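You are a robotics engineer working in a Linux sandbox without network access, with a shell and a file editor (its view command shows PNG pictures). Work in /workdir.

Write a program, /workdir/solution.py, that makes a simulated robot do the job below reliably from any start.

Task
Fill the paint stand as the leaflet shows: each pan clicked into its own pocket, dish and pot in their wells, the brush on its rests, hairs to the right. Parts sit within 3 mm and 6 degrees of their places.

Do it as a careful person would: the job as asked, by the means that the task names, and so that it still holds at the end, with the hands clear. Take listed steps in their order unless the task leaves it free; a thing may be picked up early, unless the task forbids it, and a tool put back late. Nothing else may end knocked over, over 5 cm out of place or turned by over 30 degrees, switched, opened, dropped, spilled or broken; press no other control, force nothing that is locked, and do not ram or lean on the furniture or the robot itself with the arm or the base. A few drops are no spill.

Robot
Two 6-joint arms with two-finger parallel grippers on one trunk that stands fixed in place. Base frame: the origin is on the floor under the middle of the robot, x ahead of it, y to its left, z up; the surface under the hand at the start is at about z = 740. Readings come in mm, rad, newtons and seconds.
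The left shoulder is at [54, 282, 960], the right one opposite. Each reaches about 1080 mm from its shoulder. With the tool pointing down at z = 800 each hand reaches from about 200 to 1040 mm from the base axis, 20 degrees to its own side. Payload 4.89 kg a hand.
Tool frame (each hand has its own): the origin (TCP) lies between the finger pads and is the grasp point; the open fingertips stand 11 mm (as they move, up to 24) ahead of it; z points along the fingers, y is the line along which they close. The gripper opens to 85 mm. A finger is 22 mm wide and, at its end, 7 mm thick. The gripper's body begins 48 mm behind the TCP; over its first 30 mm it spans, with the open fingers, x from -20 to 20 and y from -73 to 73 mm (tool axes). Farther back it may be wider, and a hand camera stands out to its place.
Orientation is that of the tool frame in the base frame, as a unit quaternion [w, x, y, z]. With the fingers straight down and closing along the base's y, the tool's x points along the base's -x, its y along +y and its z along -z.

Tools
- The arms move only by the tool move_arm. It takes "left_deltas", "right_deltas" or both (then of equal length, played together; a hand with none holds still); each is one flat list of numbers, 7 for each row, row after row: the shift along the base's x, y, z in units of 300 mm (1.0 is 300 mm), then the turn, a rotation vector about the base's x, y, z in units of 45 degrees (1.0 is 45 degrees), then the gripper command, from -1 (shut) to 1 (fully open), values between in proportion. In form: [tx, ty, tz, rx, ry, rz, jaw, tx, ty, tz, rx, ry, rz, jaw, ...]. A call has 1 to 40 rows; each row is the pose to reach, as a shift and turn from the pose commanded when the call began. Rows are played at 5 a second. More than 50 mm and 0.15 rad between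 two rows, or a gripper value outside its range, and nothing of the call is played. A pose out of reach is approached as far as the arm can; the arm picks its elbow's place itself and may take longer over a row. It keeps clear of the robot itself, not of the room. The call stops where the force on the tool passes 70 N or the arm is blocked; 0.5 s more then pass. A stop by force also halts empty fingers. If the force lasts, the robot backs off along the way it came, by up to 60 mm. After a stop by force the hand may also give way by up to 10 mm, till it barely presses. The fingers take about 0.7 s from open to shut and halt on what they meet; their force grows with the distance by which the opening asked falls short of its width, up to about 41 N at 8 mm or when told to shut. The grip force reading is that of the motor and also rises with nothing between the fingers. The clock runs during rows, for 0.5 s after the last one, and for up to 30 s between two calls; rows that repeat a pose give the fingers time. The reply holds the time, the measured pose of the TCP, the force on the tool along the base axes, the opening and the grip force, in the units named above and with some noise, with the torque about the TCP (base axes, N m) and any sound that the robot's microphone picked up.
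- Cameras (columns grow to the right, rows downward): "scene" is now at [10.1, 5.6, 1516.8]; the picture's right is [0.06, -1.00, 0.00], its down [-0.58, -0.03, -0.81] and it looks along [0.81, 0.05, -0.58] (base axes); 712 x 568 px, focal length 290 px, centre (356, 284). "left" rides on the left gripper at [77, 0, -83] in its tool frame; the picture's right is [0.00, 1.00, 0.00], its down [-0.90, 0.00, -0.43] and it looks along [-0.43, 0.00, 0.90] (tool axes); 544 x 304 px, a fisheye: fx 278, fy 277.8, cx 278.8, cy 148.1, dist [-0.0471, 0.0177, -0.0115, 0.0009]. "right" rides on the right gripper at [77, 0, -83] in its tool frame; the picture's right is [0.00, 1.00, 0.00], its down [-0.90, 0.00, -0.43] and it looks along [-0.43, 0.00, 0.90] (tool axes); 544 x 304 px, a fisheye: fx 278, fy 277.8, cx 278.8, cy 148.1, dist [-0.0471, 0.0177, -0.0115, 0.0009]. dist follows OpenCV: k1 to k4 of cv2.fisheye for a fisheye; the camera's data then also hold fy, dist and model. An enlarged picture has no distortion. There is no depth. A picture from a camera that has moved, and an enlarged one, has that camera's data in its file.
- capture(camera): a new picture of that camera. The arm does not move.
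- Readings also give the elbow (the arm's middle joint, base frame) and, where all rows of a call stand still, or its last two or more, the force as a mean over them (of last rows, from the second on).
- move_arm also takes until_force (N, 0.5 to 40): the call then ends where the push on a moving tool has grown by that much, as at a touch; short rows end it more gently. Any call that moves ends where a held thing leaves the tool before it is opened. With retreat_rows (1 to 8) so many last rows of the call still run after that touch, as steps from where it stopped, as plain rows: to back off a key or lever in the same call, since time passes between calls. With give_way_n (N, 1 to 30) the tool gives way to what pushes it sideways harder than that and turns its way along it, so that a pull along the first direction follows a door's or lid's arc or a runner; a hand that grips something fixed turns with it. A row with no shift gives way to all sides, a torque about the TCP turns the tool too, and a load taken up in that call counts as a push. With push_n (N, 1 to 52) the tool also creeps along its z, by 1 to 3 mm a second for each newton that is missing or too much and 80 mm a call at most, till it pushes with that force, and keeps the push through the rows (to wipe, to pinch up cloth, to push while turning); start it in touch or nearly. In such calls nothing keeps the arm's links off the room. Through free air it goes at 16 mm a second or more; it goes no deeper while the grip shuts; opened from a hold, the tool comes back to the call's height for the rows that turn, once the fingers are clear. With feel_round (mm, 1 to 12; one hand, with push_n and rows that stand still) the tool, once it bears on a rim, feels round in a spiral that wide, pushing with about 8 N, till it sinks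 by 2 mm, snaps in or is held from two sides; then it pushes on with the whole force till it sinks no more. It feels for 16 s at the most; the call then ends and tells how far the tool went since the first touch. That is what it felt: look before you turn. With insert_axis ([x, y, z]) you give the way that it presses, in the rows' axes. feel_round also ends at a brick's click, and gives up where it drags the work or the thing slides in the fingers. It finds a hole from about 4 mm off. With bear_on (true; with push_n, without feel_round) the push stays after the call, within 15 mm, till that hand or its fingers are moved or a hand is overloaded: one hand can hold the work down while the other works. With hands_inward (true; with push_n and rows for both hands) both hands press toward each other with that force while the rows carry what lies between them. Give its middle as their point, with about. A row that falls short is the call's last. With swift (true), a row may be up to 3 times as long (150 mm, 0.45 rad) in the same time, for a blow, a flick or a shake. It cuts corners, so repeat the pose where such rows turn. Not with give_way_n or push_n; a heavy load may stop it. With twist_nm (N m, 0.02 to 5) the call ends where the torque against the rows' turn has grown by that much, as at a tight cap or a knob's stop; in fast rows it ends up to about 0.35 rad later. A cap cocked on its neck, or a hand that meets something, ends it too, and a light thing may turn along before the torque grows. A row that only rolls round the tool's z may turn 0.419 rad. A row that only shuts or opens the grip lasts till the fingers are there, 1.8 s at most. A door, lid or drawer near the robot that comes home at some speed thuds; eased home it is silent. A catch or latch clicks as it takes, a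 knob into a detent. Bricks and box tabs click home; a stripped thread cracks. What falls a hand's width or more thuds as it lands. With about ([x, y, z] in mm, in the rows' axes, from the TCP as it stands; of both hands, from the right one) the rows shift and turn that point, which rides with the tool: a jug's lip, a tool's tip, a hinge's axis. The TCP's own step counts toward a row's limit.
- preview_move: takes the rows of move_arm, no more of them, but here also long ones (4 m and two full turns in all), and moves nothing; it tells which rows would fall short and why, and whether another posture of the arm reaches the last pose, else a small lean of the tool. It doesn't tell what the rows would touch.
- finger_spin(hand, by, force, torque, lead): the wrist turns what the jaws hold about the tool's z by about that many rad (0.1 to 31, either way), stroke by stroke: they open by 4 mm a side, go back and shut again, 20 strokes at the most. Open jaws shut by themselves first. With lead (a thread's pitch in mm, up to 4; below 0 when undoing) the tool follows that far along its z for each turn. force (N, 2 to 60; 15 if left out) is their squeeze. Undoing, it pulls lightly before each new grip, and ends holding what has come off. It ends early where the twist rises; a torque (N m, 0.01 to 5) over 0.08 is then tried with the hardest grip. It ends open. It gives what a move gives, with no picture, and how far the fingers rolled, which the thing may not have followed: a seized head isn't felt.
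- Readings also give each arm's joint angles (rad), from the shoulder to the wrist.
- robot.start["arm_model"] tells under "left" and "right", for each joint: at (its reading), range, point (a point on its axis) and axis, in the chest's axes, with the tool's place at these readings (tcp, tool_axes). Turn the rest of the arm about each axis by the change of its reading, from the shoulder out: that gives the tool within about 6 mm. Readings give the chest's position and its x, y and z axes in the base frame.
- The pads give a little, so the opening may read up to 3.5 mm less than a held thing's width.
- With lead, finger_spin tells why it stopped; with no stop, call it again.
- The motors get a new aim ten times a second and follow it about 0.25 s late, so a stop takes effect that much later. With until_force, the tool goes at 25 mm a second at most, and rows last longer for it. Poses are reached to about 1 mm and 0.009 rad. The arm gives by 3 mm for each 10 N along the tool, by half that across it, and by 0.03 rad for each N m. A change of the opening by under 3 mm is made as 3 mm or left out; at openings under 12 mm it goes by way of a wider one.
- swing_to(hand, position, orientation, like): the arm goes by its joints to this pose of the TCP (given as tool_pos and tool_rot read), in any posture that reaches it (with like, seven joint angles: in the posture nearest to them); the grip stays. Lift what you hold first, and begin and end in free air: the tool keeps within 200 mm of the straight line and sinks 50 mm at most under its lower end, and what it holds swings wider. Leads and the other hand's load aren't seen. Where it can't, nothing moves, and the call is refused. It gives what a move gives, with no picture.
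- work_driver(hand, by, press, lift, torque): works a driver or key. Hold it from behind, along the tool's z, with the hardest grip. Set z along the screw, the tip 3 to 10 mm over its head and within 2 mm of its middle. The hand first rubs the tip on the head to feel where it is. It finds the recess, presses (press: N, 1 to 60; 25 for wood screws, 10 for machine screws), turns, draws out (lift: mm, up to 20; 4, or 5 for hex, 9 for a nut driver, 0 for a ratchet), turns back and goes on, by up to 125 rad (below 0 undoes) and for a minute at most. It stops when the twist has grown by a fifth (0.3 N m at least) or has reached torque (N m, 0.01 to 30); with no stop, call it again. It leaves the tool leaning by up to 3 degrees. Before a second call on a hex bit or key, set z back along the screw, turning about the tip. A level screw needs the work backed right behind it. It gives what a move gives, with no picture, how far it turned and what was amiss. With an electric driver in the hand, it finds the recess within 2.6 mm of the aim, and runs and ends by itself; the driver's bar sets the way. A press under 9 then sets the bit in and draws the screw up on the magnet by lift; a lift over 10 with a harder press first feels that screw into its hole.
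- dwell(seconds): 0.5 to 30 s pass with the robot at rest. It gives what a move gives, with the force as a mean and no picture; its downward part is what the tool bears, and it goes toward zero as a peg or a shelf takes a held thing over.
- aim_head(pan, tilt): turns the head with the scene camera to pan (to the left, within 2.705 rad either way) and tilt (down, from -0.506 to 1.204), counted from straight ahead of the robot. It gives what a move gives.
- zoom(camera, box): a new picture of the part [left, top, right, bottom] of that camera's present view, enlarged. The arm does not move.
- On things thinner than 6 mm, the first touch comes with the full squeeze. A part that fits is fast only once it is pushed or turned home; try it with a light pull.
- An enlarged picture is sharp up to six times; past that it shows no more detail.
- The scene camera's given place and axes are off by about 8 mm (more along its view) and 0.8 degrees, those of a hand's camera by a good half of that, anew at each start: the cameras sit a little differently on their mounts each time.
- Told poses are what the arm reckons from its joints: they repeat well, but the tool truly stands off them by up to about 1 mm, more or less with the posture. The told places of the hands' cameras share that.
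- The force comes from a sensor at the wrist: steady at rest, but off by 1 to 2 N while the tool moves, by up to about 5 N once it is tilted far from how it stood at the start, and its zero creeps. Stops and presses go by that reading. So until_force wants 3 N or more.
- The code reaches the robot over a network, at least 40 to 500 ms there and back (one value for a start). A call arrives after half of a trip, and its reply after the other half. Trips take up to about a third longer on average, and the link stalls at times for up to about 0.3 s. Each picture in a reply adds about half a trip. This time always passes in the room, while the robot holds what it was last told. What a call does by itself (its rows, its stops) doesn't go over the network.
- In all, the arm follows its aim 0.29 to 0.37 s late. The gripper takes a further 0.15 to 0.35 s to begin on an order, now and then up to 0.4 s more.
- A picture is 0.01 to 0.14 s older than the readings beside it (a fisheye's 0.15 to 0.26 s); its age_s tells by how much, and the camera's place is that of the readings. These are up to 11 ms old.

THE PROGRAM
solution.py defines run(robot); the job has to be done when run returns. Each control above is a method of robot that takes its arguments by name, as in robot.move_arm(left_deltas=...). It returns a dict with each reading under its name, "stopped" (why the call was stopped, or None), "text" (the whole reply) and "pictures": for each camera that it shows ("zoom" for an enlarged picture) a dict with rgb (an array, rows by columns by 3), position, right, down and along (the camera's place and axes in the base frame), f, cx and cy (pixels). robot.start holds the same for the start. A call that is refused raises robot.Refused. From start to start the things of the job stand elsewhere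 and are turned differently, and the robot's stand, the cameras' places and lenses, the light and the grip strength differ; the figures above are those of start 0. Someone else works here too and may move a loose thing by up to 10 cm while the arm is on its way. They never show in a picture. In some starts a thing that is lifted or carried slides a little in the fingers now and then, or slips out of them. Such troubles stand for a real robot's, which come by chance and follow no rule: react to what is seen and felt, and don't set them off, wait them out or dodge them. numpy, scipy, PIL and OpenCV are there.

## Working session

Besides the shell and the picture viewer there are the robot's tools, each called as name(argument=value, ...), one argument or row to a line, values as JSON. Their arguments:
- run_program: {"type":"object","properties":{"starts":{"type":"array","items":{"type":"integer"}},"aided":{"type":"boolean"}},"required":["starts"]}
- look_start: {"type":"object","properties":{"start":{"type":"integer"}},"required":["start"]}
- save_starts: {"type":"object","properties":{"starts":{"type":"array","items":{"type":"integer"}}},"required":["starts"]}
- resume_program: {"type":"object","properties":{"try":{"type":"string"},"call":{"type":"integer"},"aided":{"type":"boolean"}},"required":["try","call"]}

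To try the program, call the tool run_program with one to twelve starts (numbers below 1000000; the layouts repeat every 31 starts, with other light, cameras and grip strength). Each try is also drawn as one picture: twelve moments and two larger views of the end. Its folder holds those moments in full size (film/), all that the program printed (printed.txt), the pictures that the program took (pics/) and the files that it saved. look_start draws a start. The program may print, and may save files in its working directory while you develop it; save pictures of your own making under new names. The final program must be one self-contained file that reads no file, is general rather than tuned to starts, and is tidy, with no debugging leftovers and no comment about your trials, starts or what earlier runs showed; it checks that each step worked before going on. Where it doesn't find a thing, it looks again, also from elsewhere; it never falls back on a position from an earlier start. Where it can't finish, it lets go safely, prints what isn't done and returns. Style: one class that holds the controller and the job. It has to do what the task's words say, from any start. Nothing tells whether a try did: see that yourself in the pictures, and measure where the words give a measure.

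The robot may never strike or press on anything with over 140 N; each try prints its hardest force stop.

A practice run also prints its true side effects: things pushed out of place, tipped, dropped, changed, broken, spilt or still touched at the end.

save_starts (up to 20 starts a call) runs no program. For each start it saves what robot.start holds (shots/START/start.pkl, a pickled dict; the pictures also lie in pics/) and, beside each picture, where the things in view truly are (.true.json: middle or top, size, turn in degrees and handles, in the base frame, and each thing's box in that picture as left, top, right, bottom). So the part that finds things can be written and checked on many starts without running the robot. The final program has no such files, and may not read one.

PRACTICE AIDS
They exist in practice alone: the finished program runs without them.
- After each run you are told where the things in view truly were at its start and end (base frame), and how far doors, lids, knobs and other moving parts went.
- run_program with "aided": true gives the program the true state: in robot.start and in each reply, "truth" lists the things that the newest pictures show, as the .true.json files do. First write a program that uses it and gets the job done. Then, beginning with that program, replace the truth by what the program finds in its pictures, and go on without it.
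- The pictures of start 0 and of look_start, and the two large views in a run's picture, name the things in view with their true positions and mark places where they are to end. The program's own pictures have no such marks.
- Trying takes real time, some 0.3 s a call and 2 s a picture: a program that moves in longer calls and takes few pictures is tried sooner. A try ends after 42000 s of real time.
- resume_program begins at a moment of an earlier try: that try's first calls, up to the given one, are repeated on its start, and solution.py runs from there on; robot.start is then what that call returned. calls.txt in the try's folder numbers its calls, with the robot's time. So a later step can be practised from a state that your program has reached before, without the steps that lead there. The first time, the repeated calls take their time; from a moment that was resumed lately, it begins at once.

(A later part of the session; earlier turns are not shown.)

```bash
cd /workdir; R=$(ls -d runs/* | tail -1); wc $R/printed.txt; head -75 $R/printed.txt | cut -c1-200 | sed 's/  */ /g'
```

```text
 1134 12850 82718 runs/010_start0/printed.txt
> calibrate() #0 t0.0
.> survey() #2 t1.2
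..> find_stand() #2 t1.2
..< find_stand stand [841.54 -50.75 750.75] y-86.9 t0.6
.< survey dish [862. -75. 744.] 3; pot [ 860. -393. 744.] 157; brush [ 750. -334. 759.] -94; orange [788. 332. 744.] 96; pink [738. 201. 744.] -157; green [812. 274. 744.] 100; red [892. 237. 744.]
. #13 right {'until_force': 5} [599.8, -199.6, 764.0] F [0.5, -0.4, 0.3] w 14.7 STOP 
.> calibrate_hand(right) #13 t16.3
 stand score 0.11 #16
.< calibrate_hand mount [-0.36 -3.78 -5.9 -6.12 6.09 -5.54] table 740.10 stand [852.76 -34.59 757.1 ] y-85.9 t0.0
. #24 left {'until_force': 5} [600.0, 200.1, 764.3] F [-0.3, 0.9, 1.3] w 15.5 STOP 
.> calibrate_hand(left) #24 t41.9
.< calibrate_hand mount [ 15.59 1.99 -5.96 -3.23 -58.31 117.01] table 740.40 stand [850.82 -39.39 757.4 ] y-93.5 t0.0
.> find_stand() #32 t59.2
 stand score 0.34 #33
.< find_stand stand [841.4 -50.77 750.81] y-86.9 t0.6
< calibrate mount [-101.41 -12.19 9.62 6.6 75.83 87.26]
> survey() #33 t59.2
.> find_stand() #33 t59.2
.< find_stand stand [851. -39.28 757.31] y-93.6 t0.0
< survey pink [786. 224. 744.] -164; dish [876. -68. 744.] 177; pot [ 833. -384. 744.] 150; brush [ 730. -312. 759.] -101; orange [852. 351. 744.] -91; green [869. 289. 744.] 94; red [945. 243. 744
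> fit_part(yellow pan) #39 t59.2
.> survey() #39 t59.2
..> find_stand() #39 t59.2
..< find_stand stand [850.95 -39.29 757.35] y-93.6 t0.0
.< survey pink [786. 224. 744.] -164; dish [876. -68. 744.] 176; pot [ 833. -384. 744.] 146; brush [ 730. -312. 759.] -101; orange [852. 351. 744.] -91; green [869. 289. 744.] 94; red [945. 243. 74
.> slide_stand([760.95 20.71 757.35] y-93.6 t0.0) #45 t59.2
..> measure_stand(left, [847.38 80.56 757.3 ]) #47 t70.2
 stand score 0.11 #48
 stand score 0.14 #49
..< measure_stand False stand [838.55 -34.13 757.29] y-93.6 t0.2
yellow pan: the stand has moved
.> survey() #49 t70.2
..> find_stand() #49 t70.2
..< find_stand stand [850.93 -39.34 757.28] y-93.6 t0.0
.< survey pink [786. 224. 744.] -164; dish [876. -68. 744.] 177; pot [ 833. -384. 744.] 152; brush [ 730. -313. 759.] -101; orange [852. 350. 744.] -91; green [869. 289. 744.] 94; red [945. 243. 74
.> slide_stand([760.93 20.66 757.28] y-93.6 t0.0) #57 t76.6
..> measure_stand(left, [847.35 80.51 757.25]) #59 t84.0
 stand score 0.21 #60
 stand score 0.38 #61
..< measure_stand False stand [838.78 -34. 757.38] y-93.5 t0.1
yellow pan: the stand has moved
.> survey() #61 t84.0
..> find_stand() #61 t84.0
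..< find_stand stand [850.99 -39.39 757.32] y-93.6 t0.0
.< survey pink [786. 224. 744.] -164; dish [876. -68. 744.] 177; pot [ 833. -384. 744.] 150; brush [ 730. -313. 759.] -101; orange [852. 350. 744.] -91; green [869. 289. 744.] 94; red [945. 243. 74
.> slide_stand([760.99 20.61 757.32] y-93.6 t0.0) #69 t90.4
..> measure_stand(left, [847.42 80.46 757.3 ]) #71 t97.9
 stand score 0.09 #72
 stand score 0.16 #73
..< measure_stand False stand [838.7 -33.91 757.34] y-93.5 t0.2
yellow pan: the stand has moved
.> survey() #73 t97.9
..> find_stand() #73 t97.9
..< find_stand stand [851.02 -39.36 757.28] y-93.6 t0.0
.< survey pink [786. 224. 744.] -164; dish [876. -68. 744.] 177; pot [ 833. -384. 744.] 150; brush [ 730. -313. 759.] -101; orange [852. 351. 744.] -91; green [869. 289. 744.] 94; red [945. 243. 74
.> slide_stand([761.02 20.64 757.28] y-93.6 t0.0) #81 t104.1
..> measure_stand(left, [847.47 80.49 757.24]) #83 t111.6
 stand score 0.15 #84
 stand score 0.10 #85
..< measure_stand False stand [838.7 -34.05 757.38] y-93.5 t0.1
yellow pan: the stand has moved
.> survey() #86 t114.3
..> find_stand() #86 t114.3
..< find_stand stand [851.03 -39.44 757.3 ] y-93.6 t0.0
.< survey pink [786. 224. 744.] -164; dish [875. -68. 744.] 177; pot [ 833. -384. 744.] 150; brush [ 730. -313. 759.] -101; orange [852. 351. 744.] -91; green [869. 289. 744.] 94; red [945. 243. 74
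.> slide_stand([761.03 20.56 757.3 ] y-93.6 t0.0) #94 t119.2
..> measure_stand(left, [847.46 80.41 757.26]) #96 t126.5
 stand score 0.12 #97
 stand score 0.12 #98
..< measure_stand False stand [838.89 -34.2 757.31] y-93.5 t0.2
yellow pan: the stand has moved
.> survey() #99 t129.2
..> find_stand() #99 t129.2
..< find_stand stand [851.03 -39.44 757.28] y-93.6 t0.0
.< survey pink [786. 224. 744.] -164; dish [875. -68. 744.] 177; pot [ 833. -384. 744.] 146; brush [ 730. -313. 759.] -101; orange [852. 351. 744.] -91; green [869. 289. 744.] 94; red [945. 243. 74
```

```bash
cd /workdir && wc dev/p1.py dev/p2.py dev/hook.py && cat dev/build.sh && ls runs
```

```text
  445  2642 19451 dev/p1.py
  682  3685 34529 dev/p2.py
   56   294  3418 dev/hook.py
 1183  6621 57398 total
#!/bin/bash
cd /workdir/dev; cat p1.py p2.py > sol.py
if [ "$1" = dev ]; then cat sol.py hook.py $2 > ../solution.py; else cp sol.py ../solution.py; fi
python3 -c "import runpy;runpy.run_path('../solution.py')"; wc -l ../solution.py; date
003_start0
004_start0
005_start12
006_start10
007_start10
008_start12
009_start12
010_start0
```

```bash
cd /workdir && cat dev/p1.py
```

```text
"""Fill the watercolour stand as its leaflet shows.

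The stand is drawn within reach of both arms, filled in the leaflet's order
(back row of pans, front row, dish, pot, brush) and slid back to where it stood.
Lengths are in mm, angles in rad; poses are 4 x 4 matrices in the base frame.
"""
from itertools import product
from types import SimpleNamespace

import cv2
import numpy as np
from scipy.ndimage import distance_transform_edt, gaussian_filter1d, map_coordinates
from scipy.optimize import least_squares
from scipy.spatial.transform import Rotation


# ---------------------------------------------------------------- poses

def frame(shift=(0, 0, 0), turn=(0, 0, 0)):
    pose = np.eye(4)
    pose[:3, :3] = Rotation.from_rotvec(turn).as_matrix()
    pose[:3, 3] = shift
    return pose


def flat(x=0.0, y=0.0, z=0.0, yaw=0.0):
    return frame((x, y, z), (0, 0, yaw))


def apply(pose, points):
    return np.asarray(points, float) @ pose[:3, :3].T + pose[:3, 3]


def inverse(pose):
    return np.linalg.inv(pose)


def offset(a, b):
    """Shift and turn that lead from pose a to pose b, in a's axes."""
    step = inverse(a) @ b
    return np.r_[step[:3, 3], Rotation.from_matrix(step[:3, :3]).as_rotvec()]


def yaw_of(pose):
    return np.arctan2(pose[1, 0] - pose[0, 1], pose[0, 0] + pose[1, 1])


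def tilt_of(pose):
    return np.arccos(np.clip(pose[2, 2], -1, 1))


def raised(pose, by):
    return flat(z=by) @ pose


def wrap(angle):
    return (angle + np.pi) % (2 * np.pi) - np.pi


def norm(vectors):
    return np.linalg.norm(vectors, axis=-1)


def unit(vectors):
    return vectors / np.maximum(norm(vectors), 1e-9)[..., None]


# ---------------------------------------------------------------- shapes

def box(xs, ys, zs):
    return np.array(list(product(xs, ys, zs)), float)


def box_distance(points, pose, body):
    """Signed distance of points from the box round a body."""
    low, high = body.min(0), body.max(0)
    out = np.abs(apply(inverse(pose), points) - (low + high) / 2) - (high - low) / 2
    return norm(np.maximum(out, 0)) + np.minimum(out.max(-1), 0)


# The stand's frame: origin in the middle of its top face, x to the leaflet's right.
STAND_HEIGHT = 17
WELL_DEPTH = 5
STAND_BODY = box((-125, 125), (-72, 72), (-STAND_HEIGHT, 0))
RESTS = [box((x - 4, x + 4), (-67, -45), (-WELL_DEPTH, 12)) for x in (-45, 30)]
PLATE = (0, 16, 250, 112)
POCKETS = [(-104 + 26 * k, y, 19.7, 30.7) for y in (43, -11) for k in range(4)]
DISH_WELL = (30, 17, 55.2, 81.2)
POT_WELL = (94, 34, 23.5)

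# The paints in the leaflet's order, with their colour as a share of white.
PAINTS = {
    "yellow pan": (0.98, 0.80, 0.14), "orange pan": (0.98, 0.45, 0.12),
    "red pan": (0.80, 0.14, 0.15), "pink pan": (0.98, 0.48, 0.64),
    "green pan": (0.18, 0.58, 0.20), "blue pan": (0.13, 0.29, 0.72),
    "purple pan": (0.38, 0.17, 0.56), "brown pan": (0.42, 0.23, 0.14),
}

# A part's frame has its origin in the middle of its foot (the brush's: on its axis),
# and the fingers close along its y. tips and slides say how far above the origin and
# along x the fingertips may hold it; turns are those that leave it looking the same.
PARTS = {
    name: SimpleNamespace(
        hand="left", body=box((-9.5, 9.5), (-15, 15), (0, 13)), width=30,
        tips=(5,), slides=(0, 2.5, -2.5), turns=(0, np.pi), seat=flat(x, y, -WELL_DEPTH))
    for name, (x, y, _, _) in zip(PAINTS, POCKETS)
}
PARTS["dish"] = SimpleNamespace(
    hand="right", body=box((-40, 40), (-27, 27), (0, 18)), width=54,
    tips=(7, 11), slides=(0, 12, -12), turns=(0, np.pi),
    seat=flat(*DISH_WELL[:2], -WELL_DEPTH, np.pi / 2))
PARTS["pot"] = SimpleNamespace(
    hand="right", body=box((-23, 23), (-23, 23), (0, 52)), width=46,
    tips=(24,), slides=(0,), turns=np.arange(12) * np.pi / 6,
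    seat=flat(*POT_WELL[:2], -WELL_DEPTH))
PARTS["brush"] = SimpleNamespace(
    hand="right", body=box((-85, 88), (-5, 5), (-5, 5)), width=10,
    tips=(-8,), slides=(-7, -18, 4), turns=(0,), seat=flat(0, -56, 10))
FERRULE_X = 40
HANDLE = np.array([[x, r * np.cos(a), r * np.sin(a)]
                   for x, r in ((-85, 2.8), (-58, 4.85), (FERRULE_X, 4.5))
                   for a in np.arange(16) * np.pi / 8])

# Where the fingers can hold the stand: the fingertips' place in its frame, the width
# between them, and the part that has to be in for it.
STAND_HOLDS = (
    [(flat(x, y, -4, np.pi / 2), width, None) for x, y, width in
     ((-6.9, -11, 18.5), (91.3, -6, 67.4), (-119.4, -11, 11.2), (-119.4, 43, 11.2))]
    + [(flat(DISH_WELL[0], -8, 4, np.pi / 2), 54, "dish")]
    + [(raised(PARTS[name].seat, 7), 30, name) for name in PAINTS])

TRAY_RIM = 13       # heights above the table
TRAY_RESTS = 25
TRAVEL = 80         # of the fingertips of an empty hand

DOWN = frame(turn=(0, np.pi, 0))
SIDES = {"left": 1, "right": -1}
WRIST_OFFSET, WRIST_LINK, HAND_LENGTH = 133, 100, 242
LONGEST_STRETCH = 812           # from an arm's first joint to its wrist
EASY_REACH, FAR_REACH = 835, 895    # of an upright hand, from the arm's first axis


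def tip_length(width):
    """How far the fingertips stand ahead of the TCP at an opening."""
    return np.interp(width, (0, 12, 30, 40, 54, 68, 85), (23.8, 24, 23.4, 22.6, 20.3, 16.7, 11))


def finger_slices(width, side):
    """Points on cross-sections of one finger, from its tip back, in the tool frame."""
    return [box((-half, 0, half), side * (width / 2 + np.array([0, 0.5, 1]) * thick),
                (tip_length(width) - back,))
            for back, half, thick in ((0, 11, 7), (8, 11, 11), (20, 11, 14), (36, 12, 18),
                                      (48, 18, 32), (70, 20, max(32, 65 - width / 2)))]


# ---------------------------------------------------------------- pictures

def project(view, points):
    local = apply(inverse(view.pose), points)
    return local[..., :2] / np.maximum(local[..., 2:], 1.0) * view.f + view.centre


def rays(view, pixels):
    local = np.c_[(pixels - view.centre) / view.f, np.ones(len(pixels))]
    return unit(local @ view.pose[:3, :3].T)


def on_plane(view, pixels, z):
    eye, way = view.pose[:3, 3], rays(view, pixels)
    return eye + way * ((z - eye[2]) / np.minimum(way[:, 2], -0.05))[:, None]


def sample(view, image, points):
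    """The image's values at a 2-D array of points; NaN outside the picture."""
    pixels = project(view, points).clip(-1e4, 1e4).astype(np.float32)
    return cv2.remap(image, pixels, None, cv2.INTER_LINEAR, borderValue=(np.nan,) * 3)


def without(view, image, bodies):
    """The image with NaN wherever one of the convex bodies is in the way."""
    mask = np.zeros(image.shape, np.uint8)
    for body in bodies:
        pixels = project(view, body).clip(-1e4, 1e4).astype(np.int32)
        cv2.fillConvexPoly(mask, cv2.convexHull(pixels), 1)
    return np.where(mask, np.float32(np.nan), image)


def highlight(view, name):
    """A grey image in which the named thing (of a pan: its white rim) is bright."""
    r, g, b = np.moveaxis(view.rgb, 2, 0)
    if name == "stand":
        return (r + g - b / 2) / 2
    if name == "pot":
        return 200 * (b - r) / (b + r + 20)
    if name == "brush":
        return 250 * (r - 2 * g + b) / (r + g + b + 20)
    return np.minimum(np.minimum(r, g), b)


# ---------------------------------------------------------------- fitting models to edges
# An edge point is three vectors: its place, the way to the bright side, and its tangent.

def rectangle_edges(x, y, length, width, z, spacing, bright_outside, corner=2.5):
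    edges = []
    for axis, side in product((0, 1), (-1, 1)):
        out, along = side * np.eye(3)[axis], np.eye(3)[1 - axis]
        across, span = (length, width)[axis], (width, length)[axis]
        for t in np.linspace(-0.5, 0.5, max(3, int(span / spacing))) * (span - 2 * corner):
            edges.append([(x, y, z) + out * across / 2 + along * t,
                          out if bright_outside else -out, along])
    return np.array(edges)


def circle_edges(x, y, radius, z, bright_outside):
    angles = np.arange(48) * np.pi / 24
    out = np.c_[np.cos(angles), np.sin(angles), 0 * angles]
    return np.stack([(x, y, z) + radius * out, out if bright_outside else -out,
                     np.cross(out, (0, 0, 1))], 1)


STAND_EDGES = np.vstack([rectangle_edges(*PLATE, 0, 4, False), circle_edges(*POT_WELL, 0, True)]
                        + [rectangle_edges(*hole, 0, 4, True) for hole in POCKETS + [DISH_WELL]])
DISH_EDGES = rectangle_edges(0, 0, 80, 54, 17.6, 2, False, corner=7)
POT_INNER_EDGES = circle_edges(0, 0, 21, 52, True)
POT_OUTER_EDGES = circle_edges(0, 0, 23, 52, False)
PAINT_EDGES = rectangle_edges(0, 0, 16.6, 27.6, 13, 1.5, True)
RIM_EDGES = rectangle_edges(0, 0, 19, 30, 13, 1.5, False)


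def sharp_edges(edges, eye):
    """Those edges of a top face whose wall is turned away from the eye."""
    return edges[((eye - edges[:, 0]) * edges[:, 1]).sum(1) > 0]


def silhouette(body, eye):
    """The outline of a bright convex body."""
    middle = body.mean(0)
    ahead = unit(middle - eye)
    axes = np.linalg.svd(ahead[None])[2][1:]
    picture = (body - eye) @ axes.T / ((body - eye) @ ahead)[:, None]
    corners = body[cv2.convexHull((1000 * picture).astype(np.float32), returnPoints=False)[:, 0]]
    sides = np.roll(corners, -1, 0) - corners
    ends = np.cumsum(norm(sides))
    stations = np.arange(0.7, ends[-1], 1.5)
    k = np.searchsorted(ends, stations)
    along = unit(sides[k])
    points = corners[k] + sides[k] - along * (ends[k] - stations)[:, None]
    inward = unit(np.cross(points - eye, along))
    inward *= np.sign(((middle - points) * inward).sum(1))[:, None]
    return np.stack([points, inward, along], 1)


def edges_of(name, eye):
    """The edges that a thing shows to an eye, all in the thing's own frame."""
    if name == "stand":
        return sharp_edges(STAND_EDGES, eye)
    if name in PAINTS:
        return np.vstack([PAINT_EDGES, sharp_edges(RIM_EDGES, eye)])
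    if name == "dish":
        return sharp_edges(DISH_EDGES, eye)
    if name == "pot":
        return np.vstack([POT_INNER_EDGES, sharp_edges(POT_OUTER_EDGES, eye)])
    outline = silhouette(HANDLE, eye)
    ferrule = [[(FERRULE_X, 4.6 * np.cos(a), 4.6 * np.sin(a)), (-1, 0, 0), (0, -np.sin(a), np.cos(a))]
               for a in np.arctan2(eye[2], eye[1]) + np.linspace(-0.8, 0.8, 12)]
    return np.vstack([outline[outline[:, 0, 0] < FERRULE_X - 3], ferrule])


def trace(view, image, pose, edges, reach, pixel):
    """Seek each edge point within reach: rays to them, which are in view, which are found."""
    steps = np.linspace(-reach, reach, int(np.clip(4 * reach / pixel, 15, 91)))
    spacing = steps[1] - steps[0]
    values = sample(view, image, apply(pose, edges[:, :1] + edges[:, 1:2] * steps[:, None]))
    sigma = max(1.0, pixel / spacing)
    rise = gaussian_filter1d(values, sigma, axis=1, order=1, mode="nearest", truncate=3) * sigma
    shown = np.isfinite(rise[:, len(steps) // 2]) & (np.isfinite(rise).mean(1) > 0.7)
    rise = np.nan_to_num(rise)
    peak = rise[:, 1:-1].argmax(1) + 1
    before, top, after = (rise[np.arange(len(edges)), peak + k] for k in (-1, 0, 1))
    between = np.clip((before - after) / np.minimum(2 * (before + after - 2 * top), -1e-6), -1, 1)
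    places = apply(pose, edges[:, 0] + edges[:, 1] * (steps[peak] + between * spacing)[:, None])
    return unit(places - view.pose[:3, 3]), shown, shown & (top > 1.5)


def fit(view, name, guess, spread, reach, hidden=()):
    """Fit a thing's model to the picture; spread says how unsure the guess is in each of
    its six freedoms. Gives the pose and the share of its edges that match."""
    image = without(view, highlight(view, name), hidden)
    pixel = norm(guess[:3, 3] - view.pose[:3, 3]) / view.f
    stiffness = 1 / np.square(spread)
    finest = max(0.9, 3 * pixel)
    pose = guess
    for span in (max(finest, reach * share) for share in (1, 0.7, 0.4, 0.2, 0)):
        edges = edges_of(name, apply(inverse(pose), view.pose[:3, 3]))
        ways, shown, found = trace(view, image, pose, edges, span, pixel)
        if found.sum() < 15:
            return guess, 0.0
        for scale in (span, span / 2, span / 4, span / 4):
            normals = unit(np.cross(ways @ pose[:3, :3], edges[:, 2]))
            gaps = ((edges[:, 0] - apply(inverse(pose), view.pose[:3, 3])) * normals).sum(1)
            slopes = np.c_[normals, np.cross(edges[:, 0], normals)]
            weighted = slopes.T * found / (1 + (gaps / scale) ** 2) / (span / 5) ** 2
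            step = -np.linalg.solve(weighted @ slopes + np.diag(stiffness),
                                    weighted @ gaps + stiffness * offset(guess, pose))
            pose = pose @ frame(step[:3], step[3:])
    matched = found & (np.abs(gaps) < finest / 2)
    lengthwise = np.abs(edges[:, 2, 0]) > 0.7
    return pose, min(matched[group].sum() / max(shown[group].sum(), 4)
                     for group in (lengthwise, ~lengthwise))


# ---------------------------------------------------------------- finding things

def blobs(view, image, levels, z, lengths, widths):
    """Poses (x along the long side) of the compact patches of a size on the plane z."""
    poses = []
    for level in levels:
        contours = cv2.findContours((image > level).astype(np.uint8), cv2.RETR_LIST,
                                    cv2.CHAIN_APPROX_NONE)[0]
        for contour in (c[:, 0] for c in contours if len(c) >= 20):
            outline = on_plane(view, contour, z)[:, :2].astype(np.float32)
            (x, y), (a, b), angle = cv2.minAreaRect(outline)
            if (lengths[0] < max(a, b) < lengths[1] and widths[0] < min(a, b) < widths[1]
                    and cv2.contourArea(outline) > 0.55 * a * b
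                    and all(norm(pose[:2, 3] - (x, y)) > 3 for pose in poses)):
                poses.append(flat(x, y, z, np.radians(angle + 90 * (b > a))))
    return poses


def paint_of(view, pose):
    """Name the pan at a pose by its paint; None where no white rim surrounds a paint."""
    spots = box(np.linspace(-5, 5, 5), np.linspace(-10, 10, 7), (13,))
    paint = sample(view, view.rgb, apply(pose, spots[None]))[0]
    bands = RIM_EDGES[:, 0] + RIM_EDGES[:, 1] * np.array([0.6, -2.5])[:, None, None]
    rim, beyond = np.nan_to_num(sample(view, view.rgb, apply(pose, bands)))
    if np.isnan(paint).any() or np.mean(rim.min(1) > 1.1 * beyond.min(1)) < 0.45:
        return None
    paint, white = np.median(paint, 0), np.median(rim, 0)
    misfits = {}
    for name, shares in PAINTS.items():
        ratio = np.log((paint / max(white.max(), 1) + 0.1) / (np.array(shares) + 0.1))
        misfits[name] = np.hypot(norm(ratio - ratio.mean()), ratio.mean())
    name = min(misfits, key=misfits.get)
    return name if misfits[name] < 0.6 else None


def spread_of(view, name, pose):
    """How freely a part's pose may be fitted: only a near view tells its height and tilt."""
    if norm(pose[:3, 3] - view.pose[:3, 3]) > 250:
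        return 10, 10, 0.1, 0.001, 0.001, 0.2
    return (10, 10, 8, 0.001, 0.002, 0.2) if name == "brush" else (10, 10, 12, 0.2, 0.2, 0.2)


def find_parts(view, name, floor, hidden=()):
    """Poses, by name, of the named part in the picture; for a pan, of all the pans."""
    image = highlight(view, name)
    if name in PAINTS:
        height, reach = 13, 2.5
        guesses = [pose @ flat(yaw=np.pi / 2) for pose in
                   blobs(view, image, range(40, 250, 12), floor + height, (19, 35), (10, 22))]
    elif name == "dish":
        height, reach = 12, 9
        guesses = blobs(view, image, range(90, 245, 15), floor + height, (68, 115), (46, 85))
    elif name == "pot":
        height, reach = 26, 14
        guesses = blobs(view, image, range(0, 110, 15), floor + height, (38, 130), (36, 66))
    else:
        height, reach = 0, 7
        guesses = [pose @ flat(yaw=turn) @ flat(22.5) for turn in (0, np.pi) for pose in
                   blobs(view, image, range(40, 130, 20), floor, (100, 150), (6, 18))]
    scores, poses = {}, {}
    for guess in guesses:
        guess = raised(guess, -height)
        pose, score = fit(view, name, guess, spread_of(view, name, guess), reach, hidden)
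        if score < 0.6 or (name == "brush" and not has_ferrule(view, pose)):
            continue
        found = paint_of(view, pose) if name in PAINTS else name
        if found and score > scores.get(found, 0):
            scores[found], poses[found] = score, pose
    return poses


def has_ferrule(view, pose):
    """Whether the handle is as thick at its ferrule end as the pose says, and thin at the other."""
    red = highlight(view, "brush")
    cuts = box((FERRULE_X - 7, -78), np.linspace(-9, 9, 37), (0,)).reshape(2, -1, 3)
    values = np.nan_to_num(sample(view, red, apply(pose, cuts)))
    thick, thin = (values > values.max() / 2).sum(1)
    return thick > thin


# The part of the table that is mapped: x and y of a grid's cells.
CELL = 2.0
GRID = np.stack(np.meshgrid(np.arange(380, 1140, CELL), np.arange(-700, 700, CELL),
                            indexing="ij"), -1)


def grid_at(z):
    return np.dstack([GRID, np.full(GRID.shape[:2], z)])


def map_value(chart, points):
    cells = (np.asarray(points)[..., :2] - GRID[0, 0]) / CELL
    return map_coordinates(chart, np.moveaxis(cells, -1, 0), order=1, mode="nearest")


def stand_guesses(view, z, filled):
    """The likeliest poses of the stand: a light plate with dark holes and a dark front strip."""
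    image = sample(view, highlight(view, "stand"), grid_at(z))
    image = np.nan_to_num(image, nan=float(np.median(highlight(view, "stand"))))
    steps = np.arange(-80, 81) * CELL
    patch = box(steps, steps, (0,)).reshape(len(steps), len(steps), 3)
    x, y = patch[..., 0], patch[..., 1]
    plate, *holes = [(abs(x - cx) < length / 2) & (abs(y - cy) < width / 2)
                     for cx, cy, length, width in [PLATE, DISH_WELL] + POCKETS]
    light = plate & ~np.any(holes, 0) & (np.hypot(x - POT_WELL[0], y - POT_WELL[1]) > POT_WELL[2])
    dark = (abs(x) < 133) & (y > -72) & (y < 80) & ~light
    for name in filled:
        dark &= box_distance(patch, PARTS[name].seat, PARTS[name].body) > 1
    pattern = (light / light.sum() - dark / dark.sum()).astype(np.float32)
    guesses = []
    for degrees in range(0, 360, 3):
        turned = cv2.warpAffine(pattern, cv2.getRotationMatrix2D((80, 80), degrees, 1), pattern.shape)
        match = cv2.filter2D(image, -1, turned)
        cell = np.unravel_index(match.argmax(), match.shape)
        guesses.append((match[cell], flat(*GRID[cell], z, np.radians(degrees))))
    return [pose for _, pose in sorted(guesses, key=lambda guess: -guess[0])[:12]]


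def bare_table(views, table):
    """Which cells of the grid show bare table. Looking at two heights leaves out
    what low things only hide."""
    bare = np.zeros(GRID.shape[:2], bool)
    for view, height in product(views, (0, 13)):
        rgb = sample(view, cv2.GaussianBlur(view.rgb, (0, 0), 1), grid_at(table + height)) + 3
        light = rgb.sum(2)
        hue = rgb / light[..., None]
        light /= np.nanmedian(light)
        bare |= (norm(hue - np.nanmedian(hue, (0, 1))) < 0.07) & (light > 0.4) & (light < 1.55)
    return cv2.medianBlur(bare.astype(np.uint8), 5).astype(bool)


def free_room(bare):
    """Distance of each cell from the nearest thing; negative within a thing's outline."""
    return (distance_transform_edt(bare) - distance_transform_edt(~bare)) * CELL
```

```bash
cd /workdir && sed -n 1,340p dev/p2.py
```

```text
def camera_pose(picture):
    axes = np.c_[picture["right"], picture["down"], picture["along"]]
    return frame(picture["position"], Rotation.from_matrix(axes).as_rotvec())


def levelled(pose):
    return flat(*pose[:3, 3], yaw_of(pose))


def mismatch(name, a, b):
    """How far two poses of a part are apart: the shift of its top, and the least turn."""
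    part = PARTS[name]
    top = (0, 0, part.body[:, 2].max())
    turn = (tilt_of(inverse(a) @ b) if name == "pot" else
            min(norm(offset(a @ flat(yaw=turn), b)[3:]) for turn in part.turns))
    return apply(b, top) - apply(a, top), turn


class PaintStandJob:
    """The robot's controller and the job. A step that fails raises RuntimeError."""

    def __init__(self, robot):
        self.robot = robot
        self.readings = dict(robot.start)
        self.snaps = 0
        self.aim = {hand: self.tool(hand)[:3, 3] for hand in SIDES}
        self.opening = {hand: 85 for hand in SIDES}
        self.shoulder = {hand: np.add(robot.start["chest position"],
                                      robot.start["arm_model"][hand]["point"][0]
                                      @ np.array(robot.start["chest axes"])) for hand in SIDES}
        self.lenses = dict(robot.start["pictures"])
        self.brackets = {hand: inverse(self.tool(hand)) @ camera_pose(self.lenses[hand])
                         for hand in SIDES}
        self.mounts = {camera: np.eye(4) for camera in self.lenses}
        self.table = 740.0
        self.bare = None        # map of the bare table, the stand counted as bare
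        self.stand = None
        self.home = None        # where the stand stood before it was drawn near
        self.seen = {}          # last known poses of the loose parts
        self.done = []
        self.held = None        # pose of the held part in the tool frame
        self.holding = None

    # ------------------------------------------------------------ moving

    def call(self, control, **arguments):
        reply = getattr(self.robot, control)(**arguments)
        self.readings.update(reply)
        self.snaps += any(sound in str(reply.get("heard")) for sound in ("snap", "click"))
        return reply

    def tool(self, hand):
        w, x, y, z = self.readings[f"{hand}_tool_rot"]
        return frame(self.readings[f"{hand}_tool_pos"], Rotation.from_quat((x, y, z, w)).as_rotvec())

    def distance(self, hand, points):
        return norm(points[..., :2] - self.shoulder[hand][:2])

    def posture(self, hand, pose):
        """The arm's heading and stretch, and the wrist's roll, for a tool pose."""
        wrist = apply(pose, (0, 0, -HAND_LENGTH)) - self.shoulder[hand]
        heading = (np.arctan2(wrist[1], wrist[0])
                   + SIDES[hand] * np.arcsin(min(1, WRIST_OFFSET / norm(wrist[:2]))))
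        across = np.array([-np.sin(heading), np.cos(heading), 0])
        joint = wrist - (wrist @ across) * across - WRIST_LINK * unit(np.cross(pose[:3, 2], across))
        return SimpleNamespace(heading=heading, stretch=norm(joint),
                               roll=wrap(yaw_of(pose @ DOWN) - heading))

    def coordinates(self, hand, pose):
        """A tool pose as place, lean and a yaw that stays within the wrist's range."""
        posture = self.posture(hand, pose)
        yaw = posture.heading + posture.roll
        return np.r_[offset(np.eye(4), pose @ DOWN @ flat(yaw=-yaw)), yaw]

    def move(self, hand, goal=None, opening=None, step=40, settle=2, **options):
        """Move straight to a pose, step mm a row. Tells whether the move was stopped."""
        if opening is not None:
            self.opening[hand] = min(opening, 85)
        start = self.tool(hand)
        start[:3, 3] = self.aim[hand]
        first = self.coordinates(hand, start)
        way = 0 * first if goal is None else self.coordinates(hand, goal) - first
        count = int(max(norm(way[:3]) / step, (norm(way[3:6]) + abs(way[6])) / 0.13)) + 1
        shares = np.r_[np.arange(1, count + 1) / count, np.ones(settle)]
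        poses = [frame(c[:3], c[3:6]) @ flat(yaw=c[6]) @ DOWN for c in first + np.outer(shares, way)]
        for k in range(0, len(poses), 22):
            rows = [np.r_[(pose[:3, 3] - start[:3, 3]) / 300,
                          start[:3, :3] @ offset(start, pose)[3:] / (np.pi / 4),
                          self.opening[hand] / 42.5 - 1] for pose in poses[k:k + 22]]
            reply = self.call("move_arm", **{f"{hand}_deltas": np.ravel(rows).tolist()}, **options)
            if reply["stopped"]:
                self.aim[hand] = self.tool(hand)[:3, 3]
                return True
            start = poses[k:k + 22][-1]
        # Rows count from the commanded pose, which the readings show only within their play.
        error = self.tool(hand)[:3, 3] - start[:3, 3]
        self.aim[hand] = start[:3, 3] + error * (1 if norm(error) > 1.2 else 0.25 * way.any())
        return False

    def go(self, hand, goal, opening=None, step=40):
        """Move through free air and make sure of arriving."""
        for _ in range(3):
            stopped = self.move(hand, goal, opening, step)
            self.check_hold(hand, stopped)
            if stopped:
                raise RuntimeError(f"the {hand} hand was stopped: {self.readings['stopped']}")
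            if norm(self.tool(hand)[:3, 3] - goal[:3, 3]) <= 1.2:
                return
        if norm(self.tool(hand)[:3, 3] - goal[:3, 3]) > 5:
            raise RuntimeError(f"the {hand} hand does not reach")

    def rise(self, hand, tips):
        """Lift the hand until its fingertips are so high above the table."""
        lack = self.table + tips + tip_length(0) - self.tool(hand)[2, 3]
        if lack > 2:
            self.go(hand, self.within_reach(hand, raised(self.tool(hand), lack)))

    def within_reach(self, hand, pose):
        """The pose, drawn toward the arm as far as its reach demands."""
        inward = unit(self.shoulder[hand][:2] - pose[:2, 3])
        return flat(*inward * max(0, self.posture(hand, pose).stretch - LONGEST_STRETCH)) @ pose

    def travel(self, hand, goal, opening):
        """Take the empty hand to a pose, above everything on the way."""
        step = offset(self.tool(hand), goal)
        if norm(step[:2]) > 25 or norm(step[3:]) > 0.3:
            self.rise(hand, TRAVEL)
            lack = self.table + TRAVEL + tip_length(0) - goal[2, 3]
            if lack > 5:
                self.go(hand, self.within_reach(hand, raised(goal, lack)), opening)
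        self.go(hand, goal, opening)

    def park(self, hand):
        """Take a hand out of the other's way and out of the head's view."""
        goal = flat(480, 430 * SIDES[hand], self.table + 230) @ DOWN
        if norm(self.tool(hand)[:3, 3] - goal[:3, 3]) > 10:
            self.rise(hand, 130)
            self.go(hand, goal, step=25 if self.holding else 45)

    def lower(self, hand, goal):
        """Go down gently to a pose or a touch. Tells whether the hand was stopped."""
        return self.move(hand, goal, step=2, settle=1, until_force=5)

    def set_fingers(self, hand, opening):
        self.move(hand, opening=opening, settle=5)
        return self.readings[f"{hand}_grip_width"]

    def check_hold(self, hand, stopped=False):
        name = self.holding
        if name is None or PARTS[name].hand != hand:
            return
        width = self.set_fingers(hand, 0) if stopped else self.readings[f"{hand}_grip_width"]
        if width < 4:
            self.holding = None
            lost = self.tool(hand) @ self.held
            self.seen[name] = flat(*lost[:2, 3], self.table + 5, yaw_of(lost))
            raise RuntimeError("it slipped out of the fingers")

    # ------------------------------------------------------------ looking

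    def look(self, camera, middle, radius):
        """An enlarged, calibrated view of what lies within radius of a point."""
        lens = self.lenses[camera]
        place = camera_pose(lens) if camera == "scene" else self.tool(camera) @ self.brackets[camera]
        local = apply(inverse(place @ self.mounts[camera]), middle)
        if camera == "scene":
            aside, half = local[:2] / local[2], radius / local[2] * np.array([1, 0.75])
        else:
            aside = unit(local[:2]) * np.arctan2(norm(local[:2]), local[2])
            half = np.arctan(radius / norm(local))
        size = np.array(lens["rgb"].shape[1::-1])
        pixel = np.clip(aside * lens["f"] + (lens["cx"], lens["cy"]), 25, size - 25)
        half = np.minimum(half * lens["f"], np.minimum(pixel, size - pixel))
        if camera != "scene":
            half[1] = min(half[1], 25)      # its enlargements are square anyway
        corners = np.r_[pixel - half, pixel + half].round().astype(int).tolist()
        picture = self.call("zoom", camera=camera, box=corners)["pictures"]["zoom"]
        return SimpleNamespace(
            rgb=cv2.GaussianBlur(np.asarray(picture["rgb"], np.float32), (0, 0), 0.6),
            pose=camera_pose(picture) @ self.mounts[camera], f=picture["f"],
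            centre=np.array([picture["cx"], picture["cy"]]) - 0.5)

    def fingers(self):
        return [apply(self.tool(hand), np.vstack(slices[k:k + 2]))
                for hand, side in product(SIDES, (-1, 1))
                for slices in [finger_slices(self.readings[f"{hand}_grip_width"], side)]
                for k in range(len(slices) - 1)]

    def parts(self, stand=None):
        """The poses of all parts whose places are known."""
        stand = self.stand if stand is None else stand
        poses = {**self.seen, **{name: stand @ PARTS[name].seat for name in self.done}}
        if self.holding:
            poses[self.holding] = self.tool(PARTS[self.holding].hand) @ self.held
        return poses

    def stand_in(self, view, anywhere=True):
        """The stand's pose in a view, or None."""
        def guesses():
            if self.stand is not None:
                yield flat(*self.stand[:2, 3], self.table + STAND_HEIGHT, yaw_of(self.stand))
            if anywhere:
                yield from stand_guesses(view, self.table + STAND_HEIGHT, self.done)

        for guess in guesses():
            hidden = (self.fingers() + [apply(guess, rest) for rest in RESTS]
                      + [apply(pose, PARTS[name].body * 1.08) for name, pose in self.parts(guess).items()])
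            pose, score = fit(view, "stand", guess, (15, 15, 10, 0.015, 0.015, 0.05), 5, hidden)
            if score > 0.72:
                return pose
        return None

    def find_stand(self):
        """Find the stand with the head camera, the hands out of its view."""
        for hand in SIDES:
            self.park(hand)
        for y, radius in ((0, 330), (200, 300), (-200, 300), (0, 520)):
            pose = self.stand_in(self.look("scene", (780, y, self.table), radius))
            if pose is not None:
                self.stand = pose
                return
        raise RuntimeError("the stand is not to be seen")

    def measure_stand(self, hand, point):
        """Measure the stand with a hand camera. Tells whether it is where it was thought to be."""
        before = self.stand
        pose = self.stand_in(self.look(hand, point, 95), anywhere=False)
        if pose is None:
            pose = self.stand_in(self.look(hand, point, 220))
        if pose is None:
            self.find_stand()
            return False
        self.stand = pose
        return norm(apply(pose, STAND_BODY) - apply(before, STAND_BODY)).max() < 8

    def survey(self):
        """Map the table and find the loose parts with the head camera."""
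        self.find_stand()
        views = [self.look("scene", (x, y, self.table), radius) for x, y, radius in
                 ((800, 330, 250), (800, 0, 250), (800, -330, 250), (620, 300, 380), (620, -300, 380))]
        self.bare = bare_table(views, self.table)
        self.bare |= box_distance(grid_at(self.table + 8), levelled(self.stand), STAND_BODY) < 7
        for view in reversed(views):
            self.note_parts(view, PARTS)

    def note_parts(self, view, names, floor=None):
        """Note where the view shows loose parts of the named kinds. Gives their names."""
        found = {}
        for name in {"pan" if name in PAINTS else name: name for name in names}.values():
            level = self.table + (19 if name == "brush" else 4) if floor is None else floor
            found.update(find_parts(view, name, level, self.fingers()))
        found = {name: pose for name, pose in found.items() if name not in self.done
                 and -8 < pose[2, 3] - self.table < 50 and 350 < pose[0, 3] < 1100}
        self.seen.update(found)
        return list(found)

    def search(self, name):
        """Find a part anew: with the head, then with the hand from place to place."""
        self.survey()
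        hand = PARTS[name].hand
        for x, y in ((820, 280), (650, 280), (650, 0), (800, 0), (800, 480), (650, -220)):
            if name in self.seen:
                return
            above = flat(x, y * SIDES[hand], self.table + 200) @ DOWN
            self.travel(hand, self.within_reach(hand, above), 85)
            self.note_parts(self.look(hand, (x + 20, y * SIDES[hand], self.table), 170), [name])
        if name not in self.seen:
            raise RuntimeError("it is not to be seen")

    # ------------------------------------------------------------ calibrating

    def feel_table(self, hand):
        """Touch a bare spot of the table to learn its height."""
        cost = norm(GRID - (600, 200 * SIDES[hand])) - 10 * np.minimum(free_room(self.bare), 80)
        spot = flat(*GRID[np.unravel_index(cost.argmin(), cost.shape)],
                    self.table + tip_length(15)) @ DOWN
        self.travel(hand, raised(spot, 22), 15)
        if not self.lower(hand, raised(spot, -30)):
            raise RuntimeError("the table is not to be felt")
        self.table = self.tool(hand)[2, 3] - tip_length(15)

    def calibrate_hand(self, hand):
        """Find how the hand's camera sits, from views of the stand with the wrist turned."""
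        for _ in range(3):
            sights = []
            for roll in (-1.7, 0, 1.7):
                above = self.within_reach(hand, flat(*self.stand[:2, 3], self.table + 230) @ DOWN)
                yaw = self.posture(hand, above).heading + roll
                above = flat(*above[:2, 3], self.table + 170, yaw) @ DOWN @ flat(15)
                self.travel(hand, self.within_reach(hand, above), 85)
                view = self.look(hand, self.stand[:3, 3], 170)
                pose = self.stand_in(view)
                if pose is not None:
                    self.stand = pose
                    sights.append((view.pose @ inverse(self.mounts[hand]), inverse(view.pose) @ pose))

            def gaps(x):
                stand = apply(flat(x[6], x[7], self.table + STAND_HEIGHT, x[8]), STAND_BODY)
                return np.ravel([apply(camera @ frame(x[:3], x[3:6]) @ sight, STAND_BODY) - stand
                                 for camera, sight in sights])

            if len(sights) == 3:
                best = least_squares(gaps, np.r_[np.zeros(6), self.stand[:2, 3], yaw_of(self.stand)])
                if np.abs(best.fun).max() < 3:
                    self.mounts[hand] = frame(best.x[:3], best.x[3:6])
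                    self.stand = flat(*best.x[6:8], self.table + STAND_HEIGHT, best.x[8])
                    return
            self.find_stand()
        raise RuntimeError(f"the {hand} camera's views of the stand do not agree")

    def calibrate(self):
        self.call("aim_head", pan=0.0, tilt=0.78)
        self.lenses["scene"] = self.call("capture", camera="scene")["pictures"]["scene"]
        self.survey()
        for hand in ("right", "left"):
            self.feel_table(hand)
            self.calibrate_hand(hand)
            self.park(hand)
        known = self.stand
        self.find_stand()
        head = camera_pose(self.lenses["scene"])
        self.mounts["scene"] = inverse(head) @ known @ inverse(self.stand) @ head
        self.stand = known
        self.seen.clear()

    # ------------------------------------------------------------ choosing grips

    def leaned(self, hand, tips, width):
        """The tool pose that puts the fingertips at a place, leaning about the line
        along which they close if the arm needs that to reach; and that lean."""
        for lean in sorted(np.radians(np.arange(-36, 37, 3)), key=abs):
            pose = (raised(tips, 11 * abs(np.sin(lean))) @ frame(turn=(0, lean, 0))
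                    @ flat(z=tip_length(width)) @ DOWN)
            if self.posture(hand, raised(pose, 20)).stretch <= LONGEST_STRETCH:
                return pose, abs(lean)
        return pose, np.inf

    def clearance(self, tool, opening, but=None):
```

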